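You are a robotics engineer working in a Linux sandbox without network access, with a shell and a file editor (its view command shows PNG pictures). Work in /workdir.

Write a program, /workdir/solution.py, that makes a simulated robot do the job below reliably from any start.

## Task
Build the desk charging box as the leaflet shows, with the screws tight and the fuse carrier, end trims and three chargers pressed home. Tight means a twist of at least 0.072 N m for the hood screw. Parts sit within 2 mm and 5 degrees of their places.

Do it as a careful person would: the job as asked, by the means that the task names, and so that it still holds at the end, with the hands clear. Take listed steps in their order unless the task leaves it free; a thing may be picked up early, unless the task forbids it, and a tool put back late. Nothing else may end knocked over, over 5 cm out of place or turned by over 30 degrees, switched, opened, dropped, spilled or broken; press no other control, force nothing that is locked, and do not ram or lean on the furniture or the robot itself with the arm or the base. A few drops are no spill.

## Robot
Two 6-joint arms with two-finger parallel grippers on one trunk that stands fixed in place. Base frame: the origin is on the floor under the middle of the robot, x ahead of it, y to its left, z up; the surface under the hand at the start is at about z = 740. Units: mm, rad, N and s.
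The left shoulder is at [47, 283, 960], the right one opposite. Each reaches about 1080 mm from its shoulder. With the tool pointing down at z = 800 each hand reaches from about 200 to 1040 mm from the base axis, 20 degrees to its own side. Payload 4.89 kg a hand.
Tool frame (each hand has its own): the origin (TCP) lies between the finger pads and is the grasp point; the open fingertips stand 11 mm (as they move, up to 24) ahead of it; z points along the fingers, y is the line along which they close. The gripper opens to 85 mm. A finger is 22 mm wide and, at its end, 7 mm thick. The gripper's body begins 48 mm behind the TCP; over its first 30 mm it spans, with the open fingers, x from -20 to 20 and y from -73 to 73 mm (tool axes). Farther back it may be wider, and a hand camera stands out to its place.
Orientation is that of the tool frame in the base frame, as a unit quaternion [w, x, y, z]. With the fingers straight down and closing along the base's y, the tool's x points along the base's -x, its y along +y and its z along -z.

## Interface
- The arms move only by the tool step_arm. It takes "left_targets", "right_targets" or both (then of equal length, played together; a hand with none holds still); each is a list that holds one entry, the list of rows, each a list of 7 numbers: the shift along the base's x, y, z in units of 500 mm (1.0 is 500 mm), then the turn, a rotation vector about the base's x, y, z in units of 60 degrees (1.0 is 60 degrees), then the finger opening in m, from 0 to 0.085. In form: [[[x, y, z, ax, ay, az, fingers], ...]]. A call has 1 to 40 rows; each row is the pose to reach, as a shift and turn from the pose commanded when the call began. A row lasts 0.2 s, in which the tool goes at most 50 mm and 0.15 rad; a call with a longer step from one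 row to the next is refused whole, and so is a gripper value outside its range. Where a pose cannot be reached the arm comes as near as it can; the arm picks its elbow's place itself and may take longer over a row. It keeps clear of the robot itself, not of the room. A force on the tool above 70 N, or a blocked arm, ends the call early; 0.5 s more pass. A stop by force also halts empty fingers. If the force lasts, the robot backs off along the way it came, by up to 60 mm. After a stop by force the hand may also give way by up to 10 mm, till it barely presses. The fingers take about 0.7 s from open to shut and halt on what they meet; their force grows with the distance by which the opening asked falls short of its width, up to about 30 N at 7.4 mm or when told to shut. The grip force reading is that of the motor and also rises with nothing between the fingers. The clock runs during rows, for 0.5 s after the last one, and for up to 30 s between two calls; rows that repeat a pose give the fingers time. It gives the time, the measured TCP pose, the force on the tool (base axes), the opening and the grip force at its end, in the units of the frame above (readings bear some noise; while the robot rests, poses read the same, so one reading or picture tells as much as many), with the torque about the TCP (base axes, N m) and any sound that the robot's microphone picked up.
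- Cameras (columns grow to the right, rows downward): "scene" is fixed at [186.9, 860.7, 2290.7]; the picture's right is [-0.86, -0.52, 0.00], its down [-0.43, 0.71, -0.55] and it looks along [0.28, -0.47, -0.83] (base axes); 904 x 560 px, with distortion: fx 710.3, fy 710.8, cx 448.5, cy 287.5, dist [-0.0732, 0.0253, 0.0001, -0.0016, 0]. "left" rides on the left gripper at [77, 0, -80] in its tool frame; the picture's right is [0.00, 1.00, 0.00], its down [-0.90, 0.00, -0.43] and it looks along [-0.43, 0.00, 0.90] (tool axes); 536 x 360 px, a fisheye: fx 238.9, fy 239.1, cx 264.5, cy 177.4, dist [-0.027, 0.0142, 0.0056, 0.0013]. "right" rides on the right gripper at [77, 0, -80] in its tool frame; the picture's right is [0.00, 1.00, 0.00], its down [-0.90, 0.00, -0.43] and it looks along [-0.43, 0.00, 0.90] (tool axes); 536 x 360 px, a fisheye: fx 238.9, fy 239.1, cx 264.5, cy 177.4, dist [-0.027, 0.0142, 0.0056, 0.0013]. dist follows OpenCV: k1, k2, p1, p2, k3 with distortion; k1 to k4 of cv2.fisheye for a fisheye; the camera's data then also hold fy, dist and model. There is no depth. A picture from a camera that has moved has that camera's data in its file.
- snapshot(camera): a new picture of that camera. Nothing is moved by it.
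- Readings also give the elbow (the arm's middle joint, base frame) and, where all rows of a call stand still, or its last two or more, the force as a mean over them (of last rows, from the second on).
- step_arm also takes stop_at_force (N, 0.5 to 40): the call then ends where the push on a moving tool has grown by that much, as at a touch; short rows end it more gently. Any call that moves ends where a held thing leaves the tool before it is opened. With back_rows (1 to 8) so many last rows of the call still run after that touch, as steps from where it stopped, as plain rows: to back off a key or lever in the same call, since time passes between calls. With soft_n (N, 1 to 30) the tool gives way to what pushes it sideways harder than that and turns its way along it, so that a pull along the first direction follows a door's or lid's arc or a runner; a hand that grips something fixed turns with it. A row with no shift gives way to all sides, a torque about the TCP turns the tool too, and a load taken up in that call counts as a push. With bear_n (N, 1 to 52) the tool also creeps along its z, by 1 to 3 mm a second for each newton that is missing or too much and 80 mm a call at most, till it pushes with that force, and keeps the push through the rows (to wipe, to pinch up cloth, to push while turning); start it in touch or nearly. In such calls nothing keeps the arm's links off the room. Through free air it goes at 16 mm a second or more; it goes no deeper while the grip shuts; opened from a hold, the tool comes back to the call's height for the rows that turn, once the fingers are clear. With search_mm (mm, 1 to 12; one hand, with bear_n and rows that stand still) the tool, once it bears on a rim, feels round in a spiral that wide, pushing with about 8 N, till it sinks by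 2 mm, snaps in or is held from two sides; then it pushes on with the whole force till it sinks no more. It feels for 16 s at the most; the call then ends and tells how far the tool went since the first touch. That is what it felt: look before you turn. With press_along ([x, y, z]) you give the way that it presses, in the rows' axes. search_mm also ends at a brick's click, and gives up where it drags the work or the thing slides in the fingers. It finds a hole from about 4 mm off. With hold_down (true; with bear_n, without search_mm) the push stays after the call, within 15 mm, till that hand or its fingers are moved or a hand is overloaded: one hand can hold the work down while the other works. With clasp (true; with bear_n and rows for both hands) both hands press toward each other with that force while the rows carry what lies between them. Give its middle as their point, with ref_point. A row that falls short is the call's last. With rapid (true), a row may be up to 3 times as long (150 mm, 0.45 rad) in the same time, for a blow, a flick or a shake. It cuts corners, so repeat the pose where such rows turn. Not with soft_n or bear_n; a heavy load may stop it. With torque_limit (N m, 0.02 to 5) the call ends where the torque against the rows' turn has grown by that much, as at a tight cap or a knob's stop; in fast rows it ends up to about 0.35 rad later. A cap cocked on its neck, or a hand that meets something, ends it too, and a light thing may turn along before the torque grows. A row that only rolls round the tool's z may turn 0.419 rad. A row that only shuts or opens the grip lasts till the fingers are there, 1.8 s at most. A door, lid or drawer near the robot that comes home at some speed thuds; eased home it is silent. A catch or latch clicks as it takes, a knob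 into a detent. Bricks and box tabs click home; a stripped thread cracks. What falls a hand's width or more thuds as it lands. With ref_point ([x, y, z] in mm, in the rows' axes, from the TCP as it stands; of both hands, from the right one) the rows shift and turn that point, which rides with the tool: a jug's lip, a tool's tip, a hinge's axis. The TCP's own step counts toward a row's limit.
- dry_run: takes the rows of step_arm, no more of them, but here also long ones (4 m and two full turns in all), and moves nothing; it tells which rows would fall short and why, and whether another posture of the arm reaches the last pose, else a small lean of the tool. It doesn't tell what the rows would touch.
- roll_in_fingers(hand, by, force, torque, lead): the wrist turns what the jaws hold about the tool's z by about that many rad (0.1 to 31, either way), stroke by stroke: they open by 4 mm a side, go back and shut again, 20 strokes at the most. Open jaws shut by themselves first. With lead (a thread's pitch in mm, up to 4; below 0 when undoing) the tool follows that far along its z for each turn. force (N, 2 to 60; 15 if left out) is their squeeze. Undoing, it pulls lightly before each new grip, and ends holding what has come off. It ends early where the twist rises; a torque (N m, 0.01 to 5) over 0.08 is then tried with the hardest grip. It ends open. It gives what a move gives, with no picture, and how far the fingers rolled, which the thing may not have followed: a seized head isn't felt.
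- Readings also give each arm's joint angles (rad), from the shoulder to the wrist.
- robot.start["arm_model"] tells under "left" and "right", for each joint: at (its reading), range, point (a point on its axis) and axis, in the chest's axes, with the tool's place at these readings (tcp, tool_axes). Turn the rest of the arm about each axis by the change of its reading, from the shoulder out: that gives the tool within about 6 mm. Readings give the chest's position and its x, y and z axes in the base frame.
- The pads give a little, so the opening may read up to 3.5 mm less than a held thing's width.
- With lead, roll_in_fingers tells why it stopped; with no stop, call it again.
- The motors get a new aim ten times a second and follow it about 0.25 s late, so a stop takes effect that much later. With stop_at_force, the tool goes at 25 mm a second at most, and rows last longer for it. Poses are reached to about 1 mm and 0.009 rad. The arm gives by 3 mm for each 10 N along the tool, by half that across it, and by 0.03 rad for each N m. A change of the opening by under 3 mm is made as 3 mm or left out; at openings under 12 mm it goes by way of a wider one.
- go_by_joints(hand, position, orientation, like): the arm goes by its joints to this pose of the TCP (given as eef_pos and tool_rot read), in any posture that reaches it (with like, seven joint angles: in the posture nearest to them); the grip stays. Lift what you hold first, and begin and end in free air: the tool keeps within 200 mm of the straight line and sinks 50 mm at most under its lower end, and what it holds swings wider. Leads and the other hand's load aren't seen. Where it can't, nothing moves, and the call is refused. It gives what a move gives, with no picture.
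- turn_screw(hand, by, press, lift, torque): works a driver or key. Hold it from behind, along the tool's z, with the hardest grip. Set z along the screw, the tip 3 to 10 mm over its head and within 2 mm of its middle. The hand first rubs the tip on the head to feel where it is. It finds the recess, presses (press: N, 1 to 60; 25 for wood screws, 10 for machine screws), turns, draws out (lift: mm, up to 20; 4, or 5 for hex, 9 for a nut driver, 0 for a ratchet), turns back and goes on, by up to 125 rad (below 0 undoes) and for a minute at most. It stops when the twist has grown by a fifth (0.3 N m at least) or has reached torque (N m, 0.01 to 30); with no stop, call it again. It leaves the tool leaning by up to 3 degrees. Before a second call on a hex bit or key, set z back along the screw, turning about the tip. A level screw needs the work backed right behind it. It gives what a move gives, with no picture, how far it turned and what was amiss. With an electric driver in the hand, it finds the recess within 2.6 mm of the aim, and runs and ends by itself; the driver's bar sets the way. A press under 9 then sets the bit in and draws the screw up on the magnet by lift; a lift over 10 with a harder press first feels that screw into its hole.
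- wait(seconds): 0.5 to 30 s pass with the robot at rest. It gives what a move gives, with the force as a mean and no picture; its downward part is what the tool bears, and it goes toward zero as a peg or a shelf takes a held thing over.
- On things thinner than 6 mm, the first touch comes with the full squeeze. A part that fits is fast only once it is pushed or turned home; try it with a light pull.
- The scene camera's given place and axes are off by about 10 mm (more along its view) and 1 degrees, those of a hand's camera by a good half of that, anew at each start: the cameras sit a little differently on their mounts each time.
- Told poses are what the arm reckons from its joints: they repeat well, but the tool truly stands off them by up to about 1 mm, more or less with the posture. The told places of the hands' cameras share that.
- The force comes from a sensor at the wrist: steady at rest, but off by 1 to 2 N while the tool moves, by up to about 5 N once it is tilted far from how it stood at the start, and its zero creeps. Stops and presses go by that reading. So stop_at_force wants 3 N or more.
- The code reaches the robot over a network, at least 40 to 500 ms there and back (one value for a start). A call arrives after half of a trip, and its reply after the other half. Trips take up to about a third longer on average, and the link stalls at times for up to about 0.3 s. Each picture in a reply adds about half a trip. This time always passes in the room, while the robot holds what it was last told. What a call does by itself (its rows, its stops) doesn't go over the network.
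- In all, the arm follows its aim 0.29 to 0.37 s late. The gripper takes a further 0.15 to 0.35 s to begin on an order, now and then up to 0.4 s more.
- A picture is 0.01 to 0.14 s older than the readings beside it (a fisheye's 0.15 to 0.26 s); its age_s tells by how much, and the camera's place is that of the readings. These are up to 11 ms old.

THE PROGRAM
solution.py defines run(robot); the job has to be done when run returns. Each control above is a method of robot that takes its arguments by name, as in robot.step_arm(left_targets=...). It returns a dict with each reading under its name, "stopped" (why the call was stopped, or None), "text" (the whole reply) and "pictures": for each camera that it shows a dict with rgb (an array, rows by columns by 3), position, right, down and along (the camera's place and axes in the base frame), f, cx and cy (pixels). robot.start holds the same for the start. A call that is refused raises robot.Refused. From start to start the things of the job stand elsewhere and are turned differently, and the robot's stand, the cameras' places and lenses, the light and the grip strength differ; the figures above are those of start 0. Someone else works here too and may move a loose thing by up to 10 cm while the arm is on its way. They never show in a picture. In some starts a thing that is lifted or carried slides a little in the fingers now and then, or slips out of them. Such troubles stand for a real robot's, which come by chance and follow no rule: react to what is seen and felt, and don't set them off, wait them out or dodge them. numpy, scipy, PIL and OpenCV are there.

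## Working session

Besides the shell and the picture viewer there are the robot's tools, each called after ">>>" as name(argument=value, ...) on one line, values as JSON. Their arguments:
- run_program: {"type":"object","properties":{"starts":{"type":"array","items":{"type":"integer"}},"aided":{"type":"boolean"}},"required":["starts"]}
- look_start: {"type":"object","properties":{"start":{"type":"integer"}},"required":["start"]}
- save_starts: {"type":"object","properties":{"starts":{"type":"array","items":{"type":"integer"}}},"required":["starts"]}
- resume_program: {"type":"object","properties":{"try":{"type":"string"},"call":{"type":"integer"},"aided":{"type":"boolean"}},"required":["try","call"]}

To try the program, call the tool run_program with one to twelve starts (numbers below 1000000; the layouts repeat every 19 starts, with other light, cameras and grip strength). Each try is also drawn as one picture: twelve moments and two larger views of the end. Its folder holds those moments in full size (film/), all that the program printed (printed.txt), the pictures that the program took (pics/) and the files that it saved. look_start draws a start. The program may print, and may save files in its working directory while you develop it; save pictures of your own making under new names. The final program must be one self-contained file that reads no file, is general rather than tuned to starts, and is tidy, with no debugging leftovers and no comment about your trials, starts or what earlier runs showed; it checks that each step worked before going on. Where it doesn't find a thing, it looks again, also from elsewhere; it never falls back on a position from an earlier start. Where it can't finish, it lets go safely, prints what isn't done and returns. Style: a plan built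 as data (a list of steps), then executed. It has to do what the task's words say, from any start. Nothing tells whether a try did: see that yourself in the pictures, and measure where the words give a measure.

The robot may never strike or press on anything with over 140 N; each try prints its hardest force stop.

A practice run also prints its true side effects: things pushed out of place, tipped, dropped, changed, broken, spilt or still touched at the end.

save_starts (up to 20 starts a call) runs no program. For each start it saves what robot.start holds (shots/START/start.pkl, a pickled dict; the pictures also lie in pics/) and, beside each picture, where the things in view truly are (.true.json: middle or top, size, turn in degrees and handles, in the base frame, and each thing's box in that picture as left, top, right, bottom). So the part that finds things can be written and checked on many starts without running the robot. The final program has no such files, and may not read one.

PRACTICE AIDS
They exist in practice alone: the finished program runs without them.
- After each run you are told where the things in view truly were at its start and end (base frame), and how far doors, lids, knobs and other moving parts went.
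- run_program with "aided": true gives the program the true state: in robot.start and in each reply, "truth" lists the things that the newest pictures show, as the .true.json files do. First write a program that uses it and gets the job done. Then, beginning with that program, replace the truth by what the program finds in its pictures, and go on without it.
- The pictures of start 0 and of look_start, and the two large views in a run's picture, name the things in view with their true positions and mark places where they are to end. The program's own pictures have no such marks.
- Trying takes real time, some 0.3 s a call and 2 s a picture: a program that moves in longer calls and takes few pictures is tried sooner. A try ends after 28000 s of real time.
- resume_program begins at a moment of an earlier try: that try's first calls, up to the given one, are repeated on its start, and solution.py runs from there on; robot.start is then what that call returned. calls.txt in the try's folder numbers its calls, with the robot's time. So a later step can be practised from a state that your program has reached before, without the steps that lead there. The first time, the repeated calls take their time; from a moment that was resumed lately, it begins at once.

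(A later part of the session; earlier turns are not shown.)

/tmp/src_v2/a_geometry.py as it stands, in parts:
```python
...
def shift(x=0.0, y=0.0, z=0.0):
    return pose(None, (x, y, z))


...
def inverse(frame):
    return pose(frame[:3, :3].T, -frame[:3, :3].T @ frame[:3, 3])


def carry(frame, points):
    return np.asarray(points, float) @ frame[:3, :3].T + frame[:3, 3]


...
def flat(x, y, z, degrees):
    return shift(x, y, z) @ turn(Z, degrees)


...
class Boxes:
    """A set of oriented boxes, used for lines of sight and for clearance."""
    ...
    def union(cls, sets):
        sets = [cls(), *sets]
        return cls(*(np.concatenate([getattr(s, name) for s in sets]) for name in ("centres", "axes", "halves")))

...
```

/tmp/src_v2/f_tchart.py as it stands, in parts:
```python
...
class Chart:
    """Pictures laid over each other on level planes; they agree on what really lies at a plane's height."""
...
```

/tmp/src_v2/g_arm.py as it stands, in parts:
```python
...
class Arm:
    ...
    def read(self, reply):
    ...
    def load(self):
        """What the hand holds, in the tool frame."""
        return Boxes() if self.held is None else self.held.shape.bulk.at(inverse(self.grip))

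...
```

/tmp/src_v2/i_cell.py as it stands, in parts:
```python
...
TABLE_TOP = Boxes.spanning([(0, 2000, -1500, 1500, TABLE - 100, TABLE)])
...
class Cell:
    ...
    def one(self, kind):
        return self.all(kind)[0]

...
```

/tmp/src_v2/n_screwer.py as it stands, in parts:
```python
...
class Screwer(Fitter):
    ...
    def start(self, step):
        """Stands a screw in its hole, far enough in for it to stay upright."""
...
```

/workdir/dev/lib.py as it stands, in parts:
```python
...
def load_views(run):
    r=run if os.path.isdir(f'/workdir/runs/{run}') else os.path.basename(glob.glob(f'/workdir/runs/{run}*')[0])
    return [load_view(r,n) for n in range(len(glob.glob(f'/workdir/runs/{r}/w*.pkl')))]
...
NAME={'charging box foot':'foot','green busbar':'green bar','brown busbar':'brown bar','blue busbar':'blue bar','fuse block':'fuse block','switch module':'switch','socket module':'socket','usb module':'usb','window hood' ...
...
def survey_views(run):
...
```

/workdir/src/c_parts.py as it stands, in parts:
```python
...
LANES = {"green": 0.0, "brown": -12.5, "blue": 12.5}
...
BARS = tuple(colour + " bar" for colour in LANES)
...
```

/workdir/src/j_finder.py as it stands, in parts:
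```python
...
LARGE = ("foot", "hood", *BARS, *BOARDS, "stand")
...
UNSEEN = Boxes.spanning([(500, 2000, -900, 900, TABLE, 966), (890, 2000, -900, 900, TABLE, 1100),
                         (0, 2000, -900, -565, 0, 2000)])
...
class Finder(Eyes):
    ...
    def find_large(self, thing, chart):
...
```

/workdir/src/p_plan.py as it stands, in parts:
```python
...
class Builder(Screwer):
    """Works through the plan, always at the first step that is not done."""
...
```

>>> run_program(starts=[114,115,116,117,118,119,120,121,122,123,124,126], aided=true)

```text
start 114: the program ran to its end; ended at 816 s after 337 calls; force stops 0; side effects: none; picture: runs/041_start114/film.png
truly, at the start (base frame, mm): charging box foot middle [672.0, 4.0, 762.0], turned -94.0 degrees; green busbar middle [797.0, -15.0, 767.0], turned -90.0 degrees; brown busbar middle [833.0, -15.0, 771.0], turned -90.0 degrees; blue busbar middle [869.0, -15.0, 771.0], turned -90.0 degrees; fuse block middle [685.0, 438.0, 761.0], turned -110.0 degrees; switch module middle [744.0, 365.0, 774.0], turned -91.0 degrees; socket module middle [676.0, 358.0, 772.0], turned -128.0 degrees; socket module middle [924.0, 361.0, 772.0], turned -175.0 degrees; socket module middle [918.0, 203.0, 768.0], turned -79.0 degrees; usb module middle [769.0, 297.0, 772.0], turned 105.0 degrees; window hood middle [933.0, -15.0, 775.0], turned -90.0 degrees; fuse carrier middle [797.0, 226.0, 756.0], turned -87.0 degrees; hood screw middle [651.0, -459.0, 743.0], turned 125.0 degrees; end trim middle [746.0, -302.0, 758.0], turned 0.0 degrees; end trim middle [746.0, -397.0, 758.0], turned 0.0 degrees; cube charger middle [826.0, -295.0, 778.0], turned -90.0 degrees
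truly, at the end (base frame, mm): charging box foot middle [672.0, 4.0, 762.0], turned -94.0 degrees; green busbar middle [670.0, -29.0, 753.0], turned -94.0 degrees; brown busbar middle [657.0, -28.0, 757.0], turned -94.0 degrees; blue busbar middle [682.0, -31.0, 757.0], turned -94.0 degrees; fuse block middle [685.0, 438.0, 761.0], turned -110.0 degrees; switch module middle [803.0, 363.0, 774.0], turned -94.0 degrees; socket module middle [676.0, 358.0, 772.0], turned -128.0 degrees; socket module middle [924.0, 361.0, 772.0], turned -175.0 degrees; socket module middle [918.0, 203.0, 768.0], turned -79.0 degrees; usb module middle [769.0, 297.0, 772.0], turned 105.0 degrees; window hood middle [933.0, -15.0, 775.0], turned -90.0 degrees; fuse carrier middle [797.0, 226.0, 756.0], turned -87.0 degrees; hood screw middle [690.0, -282.0, 760.0], turned -90.0 degrees; hood screw middle [689.0, -316.0, 760.0], turned -90.0 degrees; hood screw middle [689.0, -350.0, 760.0], turned -90.0 degrees; hood screw middle [651.0, -459.0, 743.0], turned 125.0 degrees
fit green bar: the green bar was released (test)
fit brown bar: the brown bar was released (test)
fit blue bar: the blue bar was released (test)
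BUILT

start 115: the program ran to its end; ended at 898 s after 345 calls; force stops 0; side effects: none; picture: runs/041_start115/film.png
truly, at the start (base frame, mm): charging box foot middle [600.0, -14.0, 762.0], turned -92.0 degrees; green busbar middle [697.0, -15.0, 767.0], turned -90.0 degrees; brown busbar middle [733.0, -15.0, 771.0], turned -90.0 degrees; blue busbar middle [769.0, -15.0, 771.0], turned -90.0 degrees; fuse block middle [729.0, 235.0, 765.0], turned -178.0 degrees; switch module middle [707.0, 418.0, 774.0], turned 36.0 degrees; socket module middle [800.0, 438.0, 766.0], turned 144.0 degrees; socket module middle [811.0, 350.0, 772.0], turned 52.0 degrees; socket module middle [563.0, 316.0, 766.0], turned -86.0 degrees; usb module middle [644.0, 294.0, 772.0], turned -95.0 degrees; window hood middle [833.0, -15.0, 775.0], turned -90.0 degrees; fuse carrier middle [562.0, 217.0, 754.0], turned -102.0 degrees; hood screw middle [680.0, -293.0, 755.0], turned 54.0 degrees; hood screw middle [590.0, -314.0, 760.0], turned -90.0 degrees; hood screw middle [676.0, -339.0, 755.0], turned -144.0 degrees; hood screw middle [583.0, -486.0, 743.0], turned -38.0 degrees
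truly, at the end (base frame, mm): charging box foot middle [600.0, -14.0, 762.0], turned -92.0 degrees; green busbar middle [599.0, -47.0, 753.0], turned -93.0 degrees; brown busbar middle [586.0, -47.0, 757.0], turned -92.0 degrees; blue busbar middle [611.0, -49.0, 757.0], turned -92.0 degrees; fuse block middle [729.0, 235.0, 765.0], turned -178.0 degrees; switch module middle [707.0, 418.0, 774.0], turned 36.0 degrees; socket module middle [800.0, 438.0, 766.0], turned 144.0 degrees; socket module middle [811.0, 350.0, 772.0], turned 52.0 degrees; socket module middle [563.0, 316.0, 766.0], turned -86.0 degrees; usb module middle [644.0, 294.0, 772.0], turned -95.0 degrees; window hood middle [833.0, -15.0, 775.0], turned -90.0 degrees; fuse carrier middle [562.0, 217.0, 754.0], turned -102.0 degrees; end trim middle [647.0, -300.0, 758.0], turned 0.0 degrees; end trim middle [663.0, -389.0, 758.0], turned -94.0 degrees; cube charger middle [727.0, -292.0, 778.0], turned -90.0 degrees; cube charger middle [727.0, -360.0, 778.0], turned -90.0 degrees
fit green bar: the green bar was released (test)
fit brown bar: the brown bar was released (test)
fit blue bar: the blue bar was released (test)
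BUILT

start 116: the program ran to its end; ended at 909 s after 390 calls; force stops 0; side effects: none; picture: runs/041_start116/film.png
truly, at the start (base frame, mm): charging box foot middle [562.0, 67.0, 762.0], turned 109.0 degrees; green busbar middle [747.0, 35.0, 767.0], turned -90.0 degrees; brown busbar middle [783.0, 35.0, 771.0], turned -90.0 degrees; blue busbar middle [819.0, 35.0, 771.0], turned -90.0 degrees; fuse block middle [823.0, 474.0, 765.0], turned -43.0 degrees; switch module middle [664.0, 402.0, 774.0], turned -67.0 degrees; socket module middle [676.0, 503.0, 766.0], turned 136.0 degrees; socket module middle [810.0, 366.0, 772.0], turned 85.0 degrees; socket module middle [831.0, 255.0, 766.0], turned -98.0 degrees; usb module middle [745.0, 330.0, 772.0], turned -90.0 degrees; window hood middle [883.0, 35.0, 775.0], turned -90.0 degrees; fuse carrier middle [689.0, 302.0, 758.0], turned 82.0 degrees; hood screw middle [640.0, -230.0, 760.0], turned -90.0 degrees; hood screw middle [640.0, -264.0, 760.0], turned -90.0 degrees; hood screw middle [733.0, -301.0, 756.0], turned 60.0 degrees; end trim middle [701.0, -227.0, 758.0], turned -132.0 degrees
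truly, at the end (base frame, mm): charging box foot middle [562.0, 67.0, 762.0], turned 109.0 degrees; green busbar middle [551.0, 98.0, 753.0], turned -71.0 degrees; brown busbar middle [563.0, 103.0, 757.0], turned -71.0 degrees; blue busbar middle [539.0, 95.0, 757.0], turned -71.0 degrees; fuse block middle [823.0, 474.0, 765.0], turned -43.0 degrees; switch module middle [664.0, 402.0, 774.0], turned -67.0 degrees; socket module middle [676.0, 503.0, 766.0], turned 136.0 degrees; socket module middle [810.0, 366.0, 772.0], turned 85.0 degrees; socket module middle [831.0, 255.0, 766.0], turned -98.0 degrees; usb module middle [745.0, 330.0, 772.0], turned -90.0 degrees; window hood middle [883.0, 35.0, 775.0], turned -90.0 degrees; fuse carrier middle [689.0, 302.0, 758.0], turned 82.0 degrees; end trim middle [701.0, -227.0, 758.0], turned -132.0 degrees; end trim middle [697.0, -345.0, 758.0], turned 0.0 degrees; cube charger middle [777.0, -242.0, 778.0], turned -90.0 degrees; cube charger middle [777.0, -310.0, 778.0], turned -90.0 degrees
fit green bar: the green bar was released (test)
fit brown bar: the brown bar was released (test)
fit blue bar: the blue bar was released (test)
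fit blue bar: the blue bar is the wrong way up
fit blue bar: the blue bar does not show where it was
BUILT

start 117: the program did not end by itself; ended at 29 s after 19 calls; force stops 0; side effects: none; picture: runs/041_start117/film.png
truly, at the start (base frame, mm): charging box foot middle [537.0, -34.0, 762.0], turned 105.0 degrees; green busbar middle [747.0, -65.0, 767.0], turned -90.0 degrees; brown busbar middle [783.0, -65.0, 771.0], turned -90.0 degrees; blue busbar middle [819.0, -65.0, 771.0], turned -90.0 degrees; fuse block middle [676.0, 294.0, 765.0], turned 43.0 degrees; switch module middle [651.0, 414.0, 763.0], turned -85.0 degrees; socket module middle [882.0, 388.0, 766.0], turned 131.0 degrees; socket module middle [856.0, 295.0, 772.0], turned 163.0 degrees; socket module middle [845.0, 215.0, 772.0], turned -90.0 degrees; usb module middle [710.0, 201.0, 772.0], turned 57.0 degrees; window hood middle [883.0, -65.0, 775.0], turned -90.0 degrees; fuse carrier middle [604.0, 204.0, 753.0], turned -180.0 degrees; hood screw middle [640.0, -330.0, 760.0], turned -90.0 degrees; hood screw middle [731.0, -325.0, 756.0], turned -44.0 degrees; hood screw middle [640.0, -398.0, 760.0], turned -90.0 degrees; hood screw middle [734.0, -535.0, 743.0], turned -87.0 degrees
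truly, at the end (base frame, mm): charging box foot middle [537.0, -34.0, 762.0], turned 105.0 degrees; green busbar middle [747.0, -65.0, 767.0], turned -90.0 degrees; brown busbar middle [783.0, -65.0, 771.0], turned -90.0 degrees; blue busbar middle [819.0, -65.0, 771.0], turned -90.0 degrees; fuse block middle [676.0, 294.0, 765.0], turned 43.0 degrees; switch module middle [651.0, 414.0, 763.0], turned -85.0 degrees; socket module middle [882.0, 388.0, 766.0], turned 131.0 degrees; socket module middle [856.0, 295.0, 772.0], turned 163.0 degrees; socket module middle [845.0, 215.0, 772.0], turned -90.0 degrees; usb module middle [710.0, 201.0, 772.0], turned 57.0 degrees; window hood middle [883.0, -65.0, 775.0], turned -90.0 degrees; fuse carrier middle [604.0, 204.0, 753.0], turned -180.0 degrees; hood screw middle [640.0, -330.0, 760.0], turned -90.0 degrees; hood screw middle [731.0, -325.0, 756.0], turned -44.0 degrees; hood screw middle [640.0, -398.0, 760.0], turned -90.0 degrees; end trim middle [697.0, -350.0, 758.0], turned 0.0 degrees

start 118: the program ran to its end; ended at 1252 s after 507 calls; force stops 0; side effects: none; picture: runs/041_start118/film.png
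truly, at the start (base frame, mm): charging box foot middle [597.0, -97.0, 762.0], turned -116.0 degrees; green busbar middle [787.0, -72.0, 767.0], turned -92.0 degrees; brown busbar middle [823.0, -73.0, 771.0], turned -92.0 degrees; blue busbar middle [859.0, -74.0, 771.0], turned -92.0 degrees; fuse block middle [665.0, 320.0, 765.0], turned -31.0 degrees; switch module middle [799.0, 304.0, 774.0], turned -54.0 degrees; socket module middle [920.0, 350.0, 772.0], turned 28.0 degrees; socket module middle [893.0, 282.0, 772.0], turned -90.0 degrees; socket module middle [892.0, 172.0, 766.0], turned -179.0 degrees; usb module middle [763.0, 214.0, 772.0], turned 140.0 degrees; window hood middle [923.0, -77.0, 775.0], turned -92.0 degrees; fuse carrier middle [655.0, 139.0, 746.0], turned 10.0 degrees; hood screw middle [653.0, -388.0, 743.0], turned 105.0 degrees; hood screw middle [689.0, -464.0, 755.0], turned -101.0 degrees; end trim middle [747.0, -350.0, 758.0], turned 0.0 degrees; end trim middle [747.0, -445.0, 758.0], turned 0.0 degrees
truly, at the end (base frame, mm): charging box foot middle [597.0, -97.0, 762.0], turned -116.0 degrees; green busbar middle [582.0, -127.0, 753.0], turned -116.0 degrees; brown busbar middle [572.0, -122.0, 757.0], turned 64.0 degrees; blue busbar middle [593.0, -133.0, 757.0], turned 64.0 degrees; fuse block middle [665.0, 320.0, 765.0], turned -31.0 degrees; switch module middle [799.0, 304.0, 774.0], turned -54.0 degrees; socket module middle [920.0, 350.0, 772.0], turned 28.0 degrees; socket module middle [893.0, 282.0, 772.0], turned -90.0 degrees; socket module middle [950.0, 173.0, 766.0], turned -118.0 degrees; usb module middle [763.0, 214.0, 772.0], turned 140.0 degrees; window hood middle [923.0, -77.0, 775.0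], turned -92.0 degrees; fuse carrier middle [655.0, 139.0, 746.0], turned 10.0 degrees; end trim middle [747.0, -350.0, 758.0], turned 0.0 degrees; end trim middle [747.0, -445.0, 758.0], turned 0.0 degrees; cube charger middle [827.0, -342.0, 778.0], turned -90.0 degrees; cube charger middle [827.0, -410.0, 778.0], turned -90.0 degrees
fit green bar: the green bar was released (test)
fit brown bar: the brown bar was released (test)
fit blue bar: the blue bar was released (test)
fit blue bar: the fingers did not close on the blue bar
fit blue bar: the fingers did not close on the blue bar
fit blue bar: the fingers did not close on the blue bar
BUILT

start 119: the program ran to its end; ended at 1369 s after 498 calls; force stops 0; side effects: none; picture: runs/041_start119/film.png
truly, at the start (base frame, mm): charging box foot middle [526.0, 99.0, 762.0], turned 73.0 degrees; green busbar middle [697.0, 85.0, 767.0], turned -90.0 degrees; brown busbar middle [733.0, 85.0, 771.0], turned -90.0 degrees; blue busbar middle [769.0, 85.0, 771.0], turned -90.0 degrees; fuse block middle [584.0, 521.0, 765.0], turned -133.0 degrees; switch module middle [842.0, 322.0, 768.0], turned -119.0 degrees; socket module middle [795.0, 495.0, 772.0], turned -90.0 degrees; socket module middle [795.0, 430.0, 772.0], turned -90.0 degrees; socket module middle [620.0, 445.0, 772.0], turned -90.0 degrees; usb module middle [695.0, 380.0, 772.0], turned -90.0 degrees; window hood middle [833.0, 85.0, 775.0], turned -90.0 degrees; fuse carrier middle [673.0, 336.0, 758.0], turned -91.0 degrees; hood screw middle [590.0, -180.0, 760.0], turned -90.0 degrees; hood screw middle [590.0, -214.0, 760.0], turned -90.0 degrees; hood screw middle [590.0, -248.0, 760.0], turned -90.0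 degrees; hood screw middle [558.0, -381.0, 743.0], turned -89.0 degrees
truly, at the end (base frame, mm): charging box foot middle [526.0, 99.0, 762.0], turned 73.0 degrees; green busbar middle [537.0, 132.0, 753.0], turned 73.0 degrees; brown busbar middle [548.0, 127.0, 757.0], turned 73.0 degrees; blue busbar middle [523.0, 126.0, 759.0], turned -105.0 degrees; fuse block middle [584.0, 521.0, 765.0], turned -133.0 degrees; switch module middle [842.0, 322.0, 768.0], turned -119.0 degrees; socket module middle [795.0, 495.0, 772.0], turned -90.0 degrees; socket module middle [795.0, 430.0, 772.0], turned -90.0 degrees; socket module middle [620.0, 445.0, 772.0], turned -90.0 degrees; usb module middle [695.0, 380.0, 772.0], turned -90.0 degrees; window hood middle [833.0, 85.0, 775.0], turned -90.0 degrees; fuse carrier middle [673.0, 336.0, 758.0], turned -91.0 degrees; end trim middle [647.0, -200.0, 758.0], turned 0.0 degrees; end trim middle [647.0, -295.0, 758.0], turned 0.0 degrees; cube charger middle [727.0, -192.0, 778.0], turned -90.0 degrees; cube charger middle [727.0, -260.0, 778.0], turned -90.0 degrees
fit green bar: the green bar was released (test)
fit green bar: the green bar does not show clearly
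fit brown bar: the brown bar was released (test)
fit brown bar: the brown bar does not show where it was
fit brown bar: the brown bar does not sit in its seat
fit blue bar: the blue bar was released (test)
fit blue bar: the fingers do not get at the blue bar
fit blue bar: the fingers do not get at the blue bar
fit blue bar: the fingers do not get at the blue bar
fit blue bar: the fingers do not get at the blue bar
fit blue bar: the fingers do not get at the blue bar
fit blue bar: the fingers do not get at the blue bar
fit blue bar: the fingers do not get at the blue bar
fit blue bar: the fingers do not get at the blue bar
fit blue bar: the fingers do not get at the blue bar
LEFT 2

start 120: the program ran to its end; ended at 1177 s after 488 calls; force stops 0; side effects: none; picture: runs/041_start120/film.png
truly, at the start (base frame, mm): charging box foot middle [557.0, -35.0, 762.0], turned -85.0 degrees; green busbar middle [697.0, -15.0, 767.0], turned -90.0 degrees; brown busbar middle [733.0, -15.0, 771.0], turned -90.0 degrees; blue busbar middle [769.0, -15.0, 771.0], turned -90.0 degrees; fuse block middle [584.0, 356.0, 765.0], turned -36.0 degrees; switch module middle [706.0, 433.0, 768.0], turned -154.0 degrees; socket module middle [811.0, 419.0, 772.0], turned 44.0 degrees; socket module middle [795.0, 330.0, 772.0], turned -90.0 degrees; socket module middle [795.0, 265.0, 772.0], turned -90.0 degrees; usb module middle [702.0, 293.0, 772.0], turned 99.0 degrees; window hood middle [833.0, -15.0, 775.0], turned -90.0 degrees; fuse carrier middle [695.0, 206.0, 746.0], turned 103.0 degrees; hood screw middle [594.0, -459.0, 755.0], turned 114.0 degrees; end trim middle [647.0, -300.0, 758.0], turned 0.0 degrees; end trim middle [647.0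, -395.0, 758.0], turned 0.0 degrees; cube charger middle [727.0, -292.0, 778.0], turned -90.0 degrees
truly, at the end (base frame, mm): charging box foot middle [557.0, -35.0, 762.0], turned -85.0 degrees; green busbar middle [561.0, -69.0, 753.0], turned -85.0 degrees; brown busbar middle [548.0, -70.0, 757.0], turned 95.0 degrees; blue busbar middle [573.0, -68.0, 757.0], turned 95.0 degrees; fuse block middle [584.0, 356.0, 765.0], turned -36.0 degrees; switch module middle [706.0, 433.0, 768.0], turned -154.0 degrees; socket module middle [811.0, 419.0, 772.0], turned 44.0 degrees; socket module middle [795.0, 330.0, 772.0], turned -90.0 degrees; socket module middle [795.0, 265.0, 772.0], turned -90.0 degrees; usb module middle [702.0, 293.0, 772.0], turned 99.0 degrees; window hood middle [833.0, -15.0, 775.0], turned -90.0 degrees; fuse carrier middle [695.0, 206.0, 746.0], turned 103.0 degrees; hood screw middle [590.0, -348.0, 760.0], turned -90.0 degrees; end trim middle [647.0, -300.0, 758.0], turned 0.0 degrees; end trim middle [647.0, -395.0, 758.0], turned 0.0 degrees; cube charger middle [727.0, -292.0, 778.0], turned -90.0 degrees
fit green bar: the green bar was released (test)
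fit green bar: the green bar is the wrong way up
fit brown bar: the brown bar was released (test)
fit brown bar: the fingers did not close on the brown bar
fit blue bar: the blue bar was released (test)
fit blue bar: the fingers do not get at the blue bar
fit blue bar: the fingers do not get at the blue bar
fit blue bar: the fingers do not get at the blue bar
BUILT

start 121: the program ran to its end; ended at 1640 s after 592 calls; force stops 0; side effects: none; picture: runs/041_start121/film.png
truly, at the start (base frame, mm): charging box foot middle [551.0, -59.0, 762.0], turned 84.0 degrees; green busbar middle [747.0, -65.0, 767.0], turned -90.0 degrees; brown busbar middle [783.0, -65.0, 771.0], turned -90.0 degrees; blue busbar middle [819.0, -65.0, 771.0], turned -90.0 degrees; fuse block middle [670.0, 268.0, 765.0], turned 32.0 degrees; switch module middle [727.0, 359.0, 774.0], turned 163.0 degrees; socket module middle [864.0, 369.0, 772.0], turned -78.0 degrees; socket module middle [848.0, 285.0, 772.0], turned -87.0 degrees; socket module middle [852.0, 220.0, 772.0], turned -87.0 degrees; usb module middle [664.0, 121.0, 761.0], turned 118.0 degrees; window hood middle [883.0, -65.0, 775.0], turned -90.0 degrees; fuse carrier middle [697.0, 210.0, 758.0], turned 41.0 degrees; hood screw middle [640.0, -364.0, 760.0], turned -90.0 degrees; hood screw middle [640.0, -398.0, 760.0], turned -90.0 degrees; hood screw middle [737.0, -512.0, 756.0], turned 16.0 degrees; end trim middle [697.0, -350.0, 758.0], turned 0.0 degrees
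truly, at the end (base frame, mm): charging box foot middle [551.0, -59.0, 762.0], turned 84.0 degrees; green busbar middle [555.0, -25.0, 753.0], turned -96.0 degrees; brown busbar middle [567.0, -27.0, 757.0], turned -96.0 degrees; blue busbar middle [542.0, -23.0, 757.0], turned -96.0 degrees; fuse block middle [670.0, 268.0, 765.0], turned 32.0 degrees; switch module middle [727.0, 359.0, 774.0], turned 163.0 degrees; socket module middle [864.0, 369.0, 772.0], turned -78.0 degrees; socket module middle [780.0, 333.0, 772.0], turned -86.0 degrees; socket module middle [852.0, 220.0, 772.0], turned -87.0 degrees; usb module middle [664.0, 121.0, 761.0], turned 118.0 degrees; window hood middle [883.0, -65.0, 775.0], turned -90.0 degrees; fuse carrier middle [697.0, 210.0, 758.0], turned 72.0 degrees; end trim middle [725.0, -425.0, 758.0], turned -6.0 degrees; cube charger middle [777.0, -342.0, 778.0], turned -90.0 degrees; cube charger middle [777.0, -410.0, 778.0], turned -90.0 degrees; cube charger middle [777.0, -478.0, 778.0], turned -90.0 degrees
fit green bar: the green bar was released (test)
fit green bar: the green bar does not show clearly
fit green bar: the fingers met something on their way to the green bar
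fit green bar: the green bar is the wrong way up
fit green bar: the fingers do not get at the green bar
fit green bar: the fingers do not get at the green bar
fit green bar: the fingers do not get at the green bar
fit brown bar: the brown bar left the fingers
fit brown bar: the brown bar was released (test)
fit blue bar: the blue bar was released (test)
BUILT

start 122: the program ran to its end; ended at 923 s after 314 calls; force stops 0; side effects: none; picture: runs/041_start122/film.png
truly, at the start (base frame, mm): charging box foot middle [520.0, 78.0, 762.0], turned -62.0 degrees; green busbar middle [697.0, 85.0, 767.0], turned -90.0 degrees; brown busbar middle [733.0, 85.0, 771.0], turned -90.0 degrees; blue busbar middle [769.0, 85.0, 771.0], turned -90.0 degrees; fuse block middle [626.0, 488.0, 765.0], turned -15.0 degrees; switch module middle [728.0, 494.0, 774.0], turned 130.0 degrees; socket module middle [795.0, 495.0, 772.0], turned -90.0 degrees; socket module middle [845.0, 431.0, 766.0], turned -70.0 degrees; socket module middle [760.0, 299.0, 767.0], turned -90.0 degrees; usb module middle [576.0, 396.0, 772.0], turned -26.0 degrees; window hood middle [833.0, 85.0, 775.0], turned -90.0 degrees; fuse carrier middle [611.0, 307.0, 746.0], turned -120.0 degrees; hood screw middle [557.0, -201.0, 748.0], turned -126.0 degrees; hood screw middle [590.0, -248.0, 760.0], turned -90.0 degrees; hood screw middle [595.0, -341.0, 756.0], turned 160.0 degrees; end trim middle [647.0, -200.0, 758.0], turned 0.0 degrees
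truly, at the end (base frame, mm): charging box foot middle [520.0, 78.0, 762.0], turned -62.0 degrees; green busbar middle [536.0, 47.0, 753.0], turned -62.0 degrees; brown busbar middle [521.0, 37.0, 757.0], turned -62.0 degrees; blue busbar middle [769.0, 85.0, 771.0], turned -90.0 degrees; fuse block middle [626.0, 488.0, 765.0], turned -15.0 degrees; switch module middle [728.0, 494.0, 774.0], turned 130.0 degrees; socket module middle [795.0, 495.0, 772.0], turned -90.0 degrees; socket module middle [845.0, 431.0, 766.0], turned -70.0 degrees; socket module middle [760.0, 299.0, 767.0], turned -90.0 degrees; usb module middle [576.0, 396.0, 772.0], turned -26.0 degrees; window hood middle [833.0, 85.0, 775.0], turned -90.0 degrees; fuse carrier middle [611.0, 307.0, 746.0], turned -120.0 degrees; hood screw middle [557.0, -201.0, 748.0], turned -126.0 degrees; end trim middle [647.0, -200.0, 758.0], turned 0.0 degrees; end trim middle [659.0, -275.0, 758.0], turned 25.0 degrees; cube charger middle [727.0, -192.0, 778.0], turned -90.0 degrees
fit green bar: the green bar was released (test)
fit brown bar: the brown bar was released (test)
fit brown bar: the fingers do not get at the brown bar
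fit brown bar: the fingers do not get at the brown bar
fit brown bar: the fingers do not get at the brown bar
fit brown bar: the fingers do not get at the brown bar
fit brown bar: the fingers do not get at the brown bar
fit brown bar: the fingers do not get at the brown bar
fit brown bar: the fingers do not get at the brown bar
fit brown bar: the fingers do not get at the brown bar
fit brown bar: the fingers do not get at the brown bar
LEFT 4

start 123: the program ran to its end; ended at 1284 s after 505 calls; force stops 0; side effects: none; picture: runs/041_start123/film.png
truly, at the start (base frame, mm): charging box foot middle [623.0, -61.0, 762.0], turned -90.0 degrees; green busbar middle [747.0, -65.0, 767.0], turned -90.0 degrees; brown busbar middle [783.0, -65.0, 771.0], turned -90.0 degrees; blue busbar middle [819.0, -65.0, 771.0], turned -90.0 degrees; fuse block middle [813.0, 292.0, 765.0], turned -18.0 degrees; switch module middle [711.0, 315.0, 774.0], turned 3.0 degrees; socket module middle [775.0, 389.0, 766.0], turned 150.0 degrees; socket module middle [766.0, 210.0, 772.0], turned -57.0 degrees; socket module middle [845.0, 180.0, 772.0], turned -73.0 degrees; usb module middle [606.0, 198.0, 766.0], turned 46.0 degrees; window hood middle [873.0, -83.0, 775.0], turned 90.0 degrees; fuse carrier middle [669.0, 160.0, 746.0], turned 60.0 degrees; hood screw middle [640.0, -330.0, 760.0], turned -90.0 degrees; hood screw middle [604.0, -323.0, 743.0], turned 178.0 degrees; hood screw middle [640.0, -398.0, 760.0], turned -90.0 degrees; hood screw middle [597.0, -520.0, 743.0], turned -160.0 degrees
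truly, at the end (base frame, mm): charging box foot middle [631.0, -61.0, 762.0], turned -89.0 degrees; green busbar middle [631.0, -95.0, 753.0], turned 91.0 degrees; brown busbar middle [619.0, -94.0, 757.0], turned 91.0 degrees; blue busbar middle [645.0, -94.0, 757.0], turned 91.0 degrees; fuse block middle [813.0, 292.0, 765.0], turned -18.0 degrees; switch module middle [711.0, 315.0, 774.0], turned 3.0 degrees; socket module middle [775.0, 389.0, 766.0], turned 150.0 degrees; socket module middle [766.0, 210.0, 772.0], turned -57.0 degrees; socket module middle [845.0, 180.0, 772.0], turned -73.0 degrees; usb module middle [606.0, 198.0, 766.0], turned 46.0 degrees; window hood middle [873.0, -83.0, 775.0], turned 90.0 degrees; fuse carrier middle [669.0, 160.0, 746.0], turned 60.0 degrees; end trim middle [697.0, -350.0, 758.0], turned 0.0 degrees; end trim middle [697.0, -445.0, 758.0], turned 0.0 degrees; cube charger middle [777.0, -342.0, 778.0], turned -90.0 degrees; cube charger middle [777.0, -410.0, 778.0], turned -90.0 degrees
fit green bar: the green bar left the fingers
fit green bar: the green bar was released (test)
fit brown bar: the brown bar was released (test)
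fit brown bar: the brown bar left the fingers
fit blue bar: the blue bar was released (test)
BUILT

start 124: the program ran to its end; ended at 1161 s after 449 calls; force stops 0; side effects: none; picture: runs/041_start124/film.png
truly, at the start (base frame, mm): charging box foot middle [668.0, 98.0, 762.0], turned 125.0 degrees; green busbar middle [847.0, 85.0, 767.0], turned -90.0 degrees; brown busbar middle [883.0, 85.0, 771.0], turned -90.0 degrees; blue busbar middle [919.0, 85.0, 771.0], turned -90.0 degrees; fuse block middle [877.0, 359.0, 765.0], turned 79.0 degrees; switch module middle [835.0, 505.0, 774.0], turned -13.0 degrees; socket module middle [948.0, 529.0, 772.0], turned 121.0 degrees; socket module middle [937.0, 448.0, 772.0], turned -85.0 degrees; socket module middle [949.0, 356.0, 772.0], turned 122.0 degrees; usb module middle [744.0, 394.0, 772.0], turned 44.0 degrees; window hood middle [983.0, 85.0, 775.0], turned -90.0 degrees; fuse carrier middle [730.0, 340.0, 758.0], turned -79.0 degrees; end trim middle [797.0, -200.0, 758.0], turned 0.0 degrees; end trim middle [811.0, -315.0, 758.0], turned -48.0 degrees; cube charger middle [877.0, -192.0, 778.0], turned -90.0 degrees; cube charger middle [877.0, -260.0, 778.0], turned -90.0 degrees
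truly, at the end (base frame, mm): charging box foot middle [668.0, 98.0, 762.0], turned 125.0 degrees; green busbar middle [649.0, 126.0, 753.0], turned -56.0 degrees; brown busbar middle [659.0, 134.0, 757.0], turned -56.0 degrees; blue busbar middle [639.0, 118.0, 757.0], turned -56.0 degrees; fuse block middle [877.0, 359.0, 765.0], turned 79.0 degrees; switch module middle [835.0, 505.0, 774.0], turned -13.0 degrees; socket module middle [948.0, 529.0, 772.0], turned 121.0 degrees; socket module middle [937.0, 448.0, 772.0], turned -85.0 degrees; socket module middle [949.0, 356.0, 772.0], turned 122.0 degrees; usb module middle [744.0, 394.0, 772.0], turned 44.0 degrees; window hood middle [983.0, 85.0, 775.0], turned -90.0 degrees; fuse carrier middle [730.0, 340.0, 758.0], turned -79.0 degrees; end trim middle [797.0, -200.0, 758.0], turned 0.0 degrees; end trim middle [811.0, -315.0, 758.0], turned -48.0 degrees; cube charger middle [877.0, -192.0, 778.0], turned -90.0 degrees; cube charger middle [877.0, -260.0, 778.0], turned -90.0 degrees
fit green bar: the green bar was released (test)
fit brown bar: the brown bar was released (test)
fit brown bar: the fingers do not get at the brown bar
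fit brown bar: the fingers do not get at the brown bar
fit brown bar: the fingers do not get at the brown bar
fit brown bar: the fingers do not get at the brown bar
fit brown bar: the fingers do not get at the brown bar
fit brown bar: the fingers do not get at the brown bar
fit blue bar: the blue bar was released (test)
BUILT

start 126: the program ran to its end; ended at 1433 s after 582 calls; force stops 0; side effects: none; picture: runs/041_start126/film.png
truly, at the start (base frame, mm): charging box foot middle [556.0, -13.0, 762.0], turned 76.0 degrees; green busbar middle [697.0, -15.0, 767.0], turned -90.0 degrees; brown busbar middle [733.0, -15.0, 771.0], turned -90.0 degrees; blue busbar middle [769.0, -15.0, 771.0], turned -90.0 degrees; fuse block middle [575.0, 418.0, 765.0], turned 2.0 degrees; switch module middle [678.0, 399.0, 774.0], turned 83.0 degrees; socket module middle [796.0, 403.0, 772.0], turned -59.0 degrees; socket module middle [721.0, 276.0, 772.0], turned -15.0 degrees; socket module middle [782.0, 249.0, 772.0], turned -95.0 degrees; usb module middle [643.0, 243.0, 772.0], turned 17.0 degrees; window hood middle [833.0, -15.0, 775.0], turned -90.0 degrees; fuse carrier middle [558.0, 244.0, 758.0], turned -116.0 degrees; hood screw middle [772.0, -240.0, 743.0], turned 153.0 degrees; hood screw middle [619.0, -277.0, 756.0], turned 72.0 degrees; hood screw middle [590.0, -348.0, 760.0], turned -90.0 degrees; end trim middle [658.0, -276.0, 758.0], turned 157.0 degrees
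truly, at the end (base frame, mm): charging box foot middle [556.0, -3.0, 762.0], turned 76.0 degrees; green busbar middle [565.0, 30.0, 753.0], turned -104.0 degrees; brown busbar middle [577.0, 27.0, 757.0], turned -104.0 degrees; blue busbar middle [553.0, 32.0, 757.0], turned 76.0 degrees; fuse block middle [575.0, 418.0, 765.0], turned 2.0 degrees; switch module middle [678.0, 399.0, 774.0], turned 83.0 degrees; socket module middle [796.0, 403.0, 772.0], turned -59.0 degrees; socket module middle [721.0, 276.0, 772.0], turned -15.0 degrees; socket module middle [782.0, 249.0, 772.0], turned -95.0 degrees; usb module middle [643.0, 243.0, 772.0], turned 17.0 degrees; window hood middle [833.0, -15.0, 775.0], turned -90.0 degrees; fuse carrier middle [558.0, 244.0, 758.0], turned -116.0 degrees; hood screw middle [772.0, -240.0, 743.0], turned 153.0 degrees; hood screw middle [619.0, -277.0, 756.0], turned 72.0 degrees; hood screw middle [590.0, -348.0, 760.0], turned -90.0 degrees; end trim middle [658.0, -276.0, 758.0], turned 157.0 degrees
fit green bar: the green bar was released (test)
fit brown bar: the brown bar was released (test)
fit brown bar: the brown bar is the wrong way up
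fit brown bar: the brown bar does not show where it was
fit brown bar: the brown bar does not show where it was
fit brown bar: the brown bar does not show where it was
fit blue bar: the blue bar does not show where it was
fit blue bar: the fingers did not close on the blue bar
fit blue bar: the blue bar does not show where it was
fit blue bar: the blue bar was released (test)
fit blue bar: the blue bar does not sit in its seat
fit blue bar: the blue bar does not sit in its seat
BUILT
```

```bash
cd /workdir; ls runs/041_start117; cat runs/041_start117/printed.txt; tail -12 runs/041_start117/log.txt | cut -c1-150; tail -3 runs/041_start117/calls.txt | cut -c1-200; free -g; nproc
```

```text
calls.txt
film
film.png
log.txt
pics
printed.txt
solution.py
w000.pkl
w001.pkl
w002.pkl
w003.pkl
w004.pkl
w005.pkl
w006.pkl
w007.pkl
[13 15s]     picture 4 left
[14 16s]     step_arm 5  l [780.0, 469.8, 1009.7] F[-0.3, 0.2, 0.4] M[-0.01, 0.01, 0.02] w85.1 g0.1 t 24.4  
[15 17s]     picture 5 left
[16 18s]     step_arm 9  l [779.5, 170.3, 1010.1] F[-0.1, 0.9, 0.0] M[-0.1, 0.03, -0.01] w85.1 g0.1 t 27.1  
[17 20s]     picture 6 left
[18 21s]     step_arm 5  l [630.8, 170.1, 1010.0] F[0.5, 0.1, 0.0] M[0.02, 0.08, 0.0] w85.1 g0.0 t 29.1  
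[19 22s]     picture 7 left
[19 44s] large foot 0.77 [536.4 -33.8 740. ] y105.1 t0.0
[19 82s] large hood 0.71 [882.5 -65.1 752. ] y-90.1 t0.0
[19 111s] large green bar 0.67 [746.4 -65.  762. ] y90.0 t0.0
[19 139s] large brown bar 0.69 [782.7 -64.8 762. ] y89.9 t0.0
[19 168s] large blue bar 0.64 [818.5 -65.1 762. ] y89.9 t0.0
17 27.3 s snapshot
18 29.1 s step_arm
19 29.2 s snapshot
               total        used        free      shared  buff/cache   available
Mem:               3           0           3           0           0           3
Swap:              0           0           0
2
```

```bash
cd /workdir; cat > /tmp/t1.py <<'E'
exec(open('/workdir/dev/lib.py').read())
import sys
for run in sys.argv[1:]:
    V=load_views(run); last=None; print(run,len(V))
    for v in V:
        T={NAME.get(t['name']):t for t in v.d['truth'] or []}
        if 'foot' in T:
            f=T['foot']; F=flat(*f['centre'][:2],740,f['yaw'])
            held=[k for k,_ in v.d['held']]
            s=' '.join('%s %s y%.0f t%.0f'%(k[:3],carry(inverse(F),T[k]['centre']).round(0),(T[k]['yaw']-f['yaw']+90)%180-90,T[k]['tilt']) for k in BARS if k in T and k not in held and np.linalg.norm(carry(inverse(F),T[k]['centre'])[1])<70 and not (T[k]['tilt']==0 and abs(carry(inverse(F),T[k]['centre'])[1]-LANES[k[:-4]])<1.6 and T[k]['centre'][2]<757.5))
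            if s!=last and s: print('  ',v.n,v.d['call'],s)
            last=s
E
python3 /tmp/t1.py 041_start{118,119,120,121,122,124,126}
```

```text
041_start118 156
   68 182 gre [ 49. -20.  20.] y-7 t0
   87 251 bro [ 38. -51.   2.] y3 t90
   93 268 bro [ 34. -69.   2.] y2 t90
   107 317 bro [ 33. -12.  17.] y0 t180
   115 348 bro [ 33. -14.  17.] y0 t166 blu [42. -8. 23.] y0 t39
   123 374 bro [ 33. -13.  17.] y0 t177 blu [43. -8. 24.] y0 t0
   128 394 bro [ 33. -12.  17.] y0 t180 blu [43. -6. 24.] y0 t0
   141 441 bro [ 33. -12.  17.] y0 t180
041_start119 168
   50 134 gre [52.  5. 35.] y-9 t7
   76 222 bro [27. 51.  2.] y2 t90
   82 240 bro [37. 69.  2.] y1 t90
   99 303 bro [ 29. -13.  21.] y0 t178
   115 359 bro [ 33. -13.  17.] y0 t180
   123 393 bro [ 33. -13.  17.] y0 t180 blu [25. 11. 19.] y2 t81
041_start120 145
   50 129 gre [ 23. -11.  17.] y14 t90
   85 271 bro [27. -8. 19.] y0 t75
   115 395 blu [32. 30. 17.] y1 t0
041_start121 193
   98 261 gre [53. 20. 31.] y-5 t8
   113 308 gre [52. 28. 17.] y-27 t101
   178 539 blu [41.  0. 27.] y-4 t0
041_start122 114
   50 132 gre [33. -5. 20.] y-3 t0
   69 203 bro [ 37. -18.  17.] y0 t90
041_start124 145
   50 133 gre [ 35. -50.   2.] y-3 t90
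   72 218 bro [ 40. -10.  20.] y0 t30
   122 369 bro [ 35. -12.  17.] y-1 t180
   130 400 bro [ 35. -12.  17.] y-1 t180 blu [40. 20. 24.] y1 t0
   138 421 bro [ 35. -12.  17.] y-1 t180
041_start126 174
   50 129 gre [34. 11. 20.] y9 t0
   69 198 bro [ 44. -51.   2.] y2 t90
   75 216 bro [ 39. -70.   2.] y1 t90
   113 359 bro [ 34. -13.  17.] y0 t180
   116 368 bro [ 35. -13.  17.] y0 t180
   133 441 bro [ 35. -13.  17.] y0 t180 blu [39. 10. 20.] y0 t30
   141 464 bro [ 35. -13.  17.] y0 t180
   144 479 bro [ 35. -13.  17.] y0 t180 blu [40. 12. 21.] y0 t2
   153 503 bro [ 35. -13.  17.] y0 t180
   156 514 bro [ 34. -13.  17.] y0 t180
   158 527 bro [ 34. -13.  17.] y0 t180 blu [43. 11. 21.] y-1 t2
   167 551 bro [ 34. -13.  17.] y0 t180
```

```bash
cd /workdir; cat > /tmp/t4.py <<'E'
exec(open('/workdir/dev/lib.py').read())
import resource
V=survey_views('041_start117')
class R: start=pickle.load(open(f'/workdir/shots/{117%19}/start.pkl','rb'))
c=Builder(R); c.room=Boxes.union([TABLE_TOP, UNSEEN])
t=time.time(); chart = Chart(V, shift(), (380, 1150), (-700, 720)); print('chart',resource.getrusage(0).ru_maxrss/1e3,time.time()-t)
for kind in LARGE:
    c.find_large(c.one(kind), chart); print('   rss',resource.getrusage(0).ru_maxrss/1e3,time.time()-t)
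E
python3 /tmp/t4.py; cat src/f_tchart.py; grep -h "copper\|TROUBLE\|hand over\|take \|examine" runs/041_start{118,119,124,126}/log.txt | grep -B3 -A1 copper | cut -c1-140
```

```text
chart 202.828 0.37293195724487305
large foot 0.77 p [536.4 -33.8 740. ] yaw 105.1 tilt 0.0
   rss 202.828 8.541438817977905
large hood 0.71 p [882.5 -65.1 752. ] yaw -90.1 tilt 0.0
   rss 202.828 18.266530752182007
large green bar 0.67 p [746.4 -65.  762. ] yaw 90.0 tilt 0.0
   rss 202.828 22.37055253982544
large brown bar 0.69 p [782.7 -64.8 762. ] yaw 89.9 tilt 0.0
   rss 202.828 26.765479564666748
large blue bar 0.64 p [818.5 -65.1 762. ] yaw 89.9 tilt 0.0
   rss 202.828 31.12537932395935
large bar board 0.72 p [828.1 -65.3 740. ] yaw -0.1 tilt 0.0
   rss 575.176 47.45241355895996
large module board 0.57 p [749.5 280.2 740. ] yaw -0.1 tilt 0.0
   rss 575.176 54.6640784740448
large tray 0.44 p [ 713.1 -409.6  740. ] yaw -0.2 tilt 0.0
   rss 610.328 73.26052260398865
large stand 0.75 p [ 914.6 -422.1  740. ] yaw 1.6 tilt 0.0
   rss 610.328 76.87390947341919


# ---------------------------------------------------------------- finding things in wide pictures

def table_grey(views):
    """The colour in which one camera shows the table."""
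    points = grid(np.arange(500, 950, 8), np.arange(-520, 520, 8), [TABLE]).reshape(-1, 3)
    colours = np.concatenate([sample(view.image, view.project(points[view.sees(points)])) for view in views]) + 1
    tints = np.diff(np.log(colours))
    plain = (abs(tints).max(1) < 0.22) & (colours.mean(1) > 0.6 * np.median(colours.mean(1)))
    for within in (0.1, 0.05):
        plain &= abs(tints - np.median(tints[plain], axis=0)).max(1) < within
    return np.median(colours[plain], axis=0) - 1


def edge_field(image):
    """For each pixel a complex number: how clear the edge is there, at twice the angle of its normal."""
    image = cv2.GaussianBlur(image, (0, 0), 0.7)
    first, second = np.gradient(image, axis=(0, 1))
    field = ((first + 1j * second) ** 2).sum(2) / (1.5 + 0.015 * image.mean(2)) ** 2
    return field / (abs(field) + 4)


def pigment(view, colour):
    """From 0 to 1, how much each pixel looks like a piece of a part of this colour."""
    scale = view.lens.focal[0] / (view.eye[2] - TABLE)
    if colour == "brass":
        return yellow_spots(view, (0, 0), view.lens.size, scale)
    colours = cv2.GaussianBlur(view.image, (0, 0), 0.6) / view.white
    if colour != "white":
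        return likeness(colours, colour)
    light, pale = colours.mean(2), likeness(colours, "white")
    table = cv2.blur(light * pale, (91, 91)) / (cv2.blur(pale, (91, 91)) + 1e-3)
    plain = cv2.erode(np.maximum(pale, likeness(colours, "black")), np.ones((7, 7)))
    lines = cv2.blur(abs(edge_field(view.image)).astype(np.float32) ** 4 * plain, (9, 9))
    marked = pale * np.clip(4 * lines + np.clip(5 * (light / (table + 1e-3) - 1.06), 0, 0.8), 0, 1)
    disc = cv2.getStructuringElement(cv2.MORPH_ELLIPSE, (2 * int(9 * scale) + 1,) * 2)
    return cv2.morphologyEx(cv2.morphologyEx(marked, cv2.MORPH_CLOSE, disc[2:-2, 2:-2]), cv2.MORPH_OPEN, disc)


class Chart:
    """Pictures laid over each other on level planes; they agree on what really lies at a plane's height."""

    def __init__(self, views, frame, xs, ys, cell=3.0):
        self.views, self.cell = views, cell
        self.frame = flat(*frame[:2, 3], 0, heading(frame))
        cells = grid(np.arange(*xs, cell), np.arange(*ys, cell), [0])[:, :, 0]
        self.plane = carry(self.frame, cells).astype(np.float32)
        self.rays = [view.rays(grid(*[np.arange(0.5, size, 2) for size in view.lens.size]).transpose(1, 0, 2))
                     for view in views]
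        self.pigments = {}
        self.cover(Boxes())

    def cover(self, boxes):
        """Leaves out the pixels that show the robot or these boxes."""
        self.open = [view.sees(view.eye + 2000 * rays.reshape(-1, 3), Boxes.union([view.screens.grown(2), boxes]))
                     .reshape(rays.shape[:2]).astype(np.float32) for view, rays in zip(self.views, self.rays)]

    def blend(self, height, values, doubt=0.15):
        """The mean of values(view, pixels) over the views, for each cell at this height."""
        points, total, count = self.plane + np.float32((0, 0, height)), 0.0, doubt
        for view, shown in zip(self.views, self.open):
            pixels, toward = view.project(points), view.eye - points
            weight = sample(shown, pixels / 2) * view.lens.covers(pixels)
            weight *= np.minimum(1.5, 350 ** 2 * toward[..., 2] / np.linalg.norm(toward, axis=2) ** 3)
            total, count = total + weight * values(view, pixels), count + weight
        return total / count

    def tint(self, height, colour, doubt=0.15):
        if colour not in self.pigments:
            self.pigments[colour] = {view: pigment(view, colour).astype(np.float32) for view in self.views}
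        pigments = self.pigments[colour]
        return self.blend(height, lambda view, pixels: sample(pigments[view], pixels), doubt).astype(np.float32)

    def scan(self, shape, rest, allowed=1.0):
        """Slides and turns a large shape, resting in this way, over the chart. Gives the best score and its pose."""
        shape = Shape(shape.recipe[0], twins=shape.twins[1:], spacing=shape.spacing)
        skin, points, alongs = carry(rest, shape.skin), carry(rest, shape.points), shape.alongs @ rest[:3, :3].T
        up = shape.normals @ rest[2, :3] > 0.9
        heights, counts = np.unique(skin[up, 2].round(), return_counts=True)
        height = heights[counts.argmax()]
        up &= abs(skin[:, 2] - height) < 1
        rim = (abs(points[:, 2] - height) < 1) & (abs(alongs[:, 2]) < 0.1) & (shape.marks > 0.5)
        colour = np.bincount(shape.tints[up]).argmax()
        tint = self.tint(height, shape.colours[colour])
        lines = self.blend(height, lambda view, pixels: edge_field(sample(view.image, pixels)))
        maps = [cv2.GaussianBlur(layer.astype(np.float32), (0, 0), 0.8) for layer in (lines.real, lines.imag)]
        half, best = int(np.hypot(*points[:, :2].T).max() / self.cell) + 2, (-1.0, None)

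        def matched(image, where, weights):
            kernel = np.zeros((2 * half + 1,) * 2, np.float32)
            np.add.at(kernel, tuple((np.round(where[:, :2] / self.cell).astype(int) + half).T), weights / len(where))
            return cv2.filter2D(image, -1, kernel, borderType=cv2.BORDER_CONSTANT)

        for yaw in np.arange(0, 360 / len(shape.twins), min(6.0, 400 / shape.radius)):
            spin = turn(Z, yaw)
            across = -(carry(spin, alongs[rim]) @ (1, 1j, 0)) ** 2
            score = sum(matched(image, carry(spin, points[rim]), part)
                        for image, part in zip(maps, (across.real, across.imag)))
            score *= matched(tint, carry(spin, skin[up & (shape.tints == colour)]), 1.0) * allowed
            if score.max() > best[0]:
                best = score.max(), flat(*self.plane.reshape(-1, 3)[score.argmax()], heading(self.frame) + yaw) @ rest
        return best

    def blob(self, colour, size, heights, tried):
        """The likeliest point, away from the tried ones, for something of this colour and size, or None."""
        votes = np.array([cv2.GaussianBlur(self.tint(height, colour, 0.6), (0, 0), size / 4 / self.cell)
                          for height in heights])
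        best = votes.max(0)
        for point in tried:
            best[np.linalg.norm(self.plane[..., :2] - point[:2], axis=2) < 0.7 * size + 4] = 0
        log("  blob", colour, "%.2f" % best.max(), self.plane.reshape(-1, 3)[best.argmax()][:2].round())
        return self.plane.reshape(-1, 3)[best.argmax()].astype(float) if best.max() > 0.12 else None

    def crease(self, axis):
        """Where along this axis of the chart a dark line runs across it at the table's height, or None."""
        light = self.blend(TABLE, lambda view, pixels: sample(view.image, pixels).mean(2) / view.white.mean(), 1e-6)
        beside = np.minimum(np.roll(light, 4, axis), np.roll(light, -4, axis))
        seen = np.minimum(light, beside) > 0.1
        depth = np.clip((beside - light) / (beside + 0.05), 0, 0.1) * seen
        depth = (depth.sum(1 - axis) / (seen.sum(1 - axis) + 60))[4:-4]
        line = np.take(self.plane, depth.argmax() + 4, axis)[0]
        return carry(inverse(self.frame), line)[axis] if depth.max() > 0.02 else None
[278 1797s] examine brown bar 0.64 [511.7 -93.6 742.5] y65.7 t90.0
[278 1797s] take brown bar right 18.0 [35.  23.7  9. ] y-180.0 t90.0 7.0
[286 1812s] hand over to 5.0 [ 0.   0.  36.4] y180.0 t180.0 at [592.   -1.3 922.5] y-110.9 t33.6
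[296 1838s]   copper 1.31
[334 1908s] examine blue bar 0.54 [858.8 -74.4 762. ] y87.9 t0.0
--
[265 1804s] examine brown bar 0.75 [462.1 156.9 742.5] y73.7 t90.0
[265 1805s] take brown bar right 18.0 [-35.   23.7   9. ] y-0.0 t90.0 7.0
[275 1825s] hand over to 5.0 [ 0.   0.  36.4] y-0.0 t180.0 at [483.4  -1.7 924. ] y112.9 t47.9
[283 1841s]   copper inf
[311 1899s] TROUBLE fit brown bar the brown bar does not sit in its seat
--
[143 1294s] examine green bar 0.62 [685.1 152.1 742.5] y121.7 t90.0
[143 1295s] take green bar right 10.0 [35.  23.8  5. ] y-180.0 t90.0 3.0
[153 1316s] hand over to 5.0 [ 0.   0.  28.4] y-0.0 t180.0 at [632.5  -0.7 925.8] y94.4 t33.3
[162 1338s]   copper 1.39
[204 1422s] examine brown bar 0.63 [882.9  85.2 762. ] y90.0 t0.0
--
[301 1909s] examine brown bar 0.56 [649.8 131.1 768.6] y124.4 t148.2
[301 1910s] take brown bar left 5.0 [ 34.    0.  -20.4] y-0.0 t0.0 7.0
[311 1929s] hand over to 5.0 [ 0.   0.  36.4] y-0.0 t180.0 at [641.1   6.7 929.4] y143.3 t85.9
[321 1959s]   copper 1.05
[386 2098s] examine blue bar 0.67 [918.7  85.3 762. ] y89.9 t0.0
--
[227 1460s] examine brown bar 0.71 [625.1  11.1 742.5] y76.8 t90.0
[227 1462s] take brown bar left 18.0 [-35.   23.7   9. ] y-0.0 t90.0 7.0
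[237 1474s] hand over to 5.0 [ 0.   0.  36.4] y-0.0 t180.0 at [481.6  -2.2 923.3] y96.4 t41.7
[245 1490s]   copper 0.99
[246 1491s] TROUBLE fit brown bar the brown bar is the wrong way up
--
[302 1692s] examine brown bar 0.69 [436.3 328.8 742.5] y90.1 t90.0
[302 1694s] take brown bar left 18.0 [35.  23.7  9. ] y-0.0 t90.0 7.0
[310 1707s] hand over to 5.0 [ 0.   0.  36.4] y-0.0 t180.0 at [481.6  -2.2 923.3] y96.4 t41.7
[318 1724s]   copper inf
[377 1855s] examine blue bar 0.69 [759.4 -16.1 767.7] y89.8 t36.9
```

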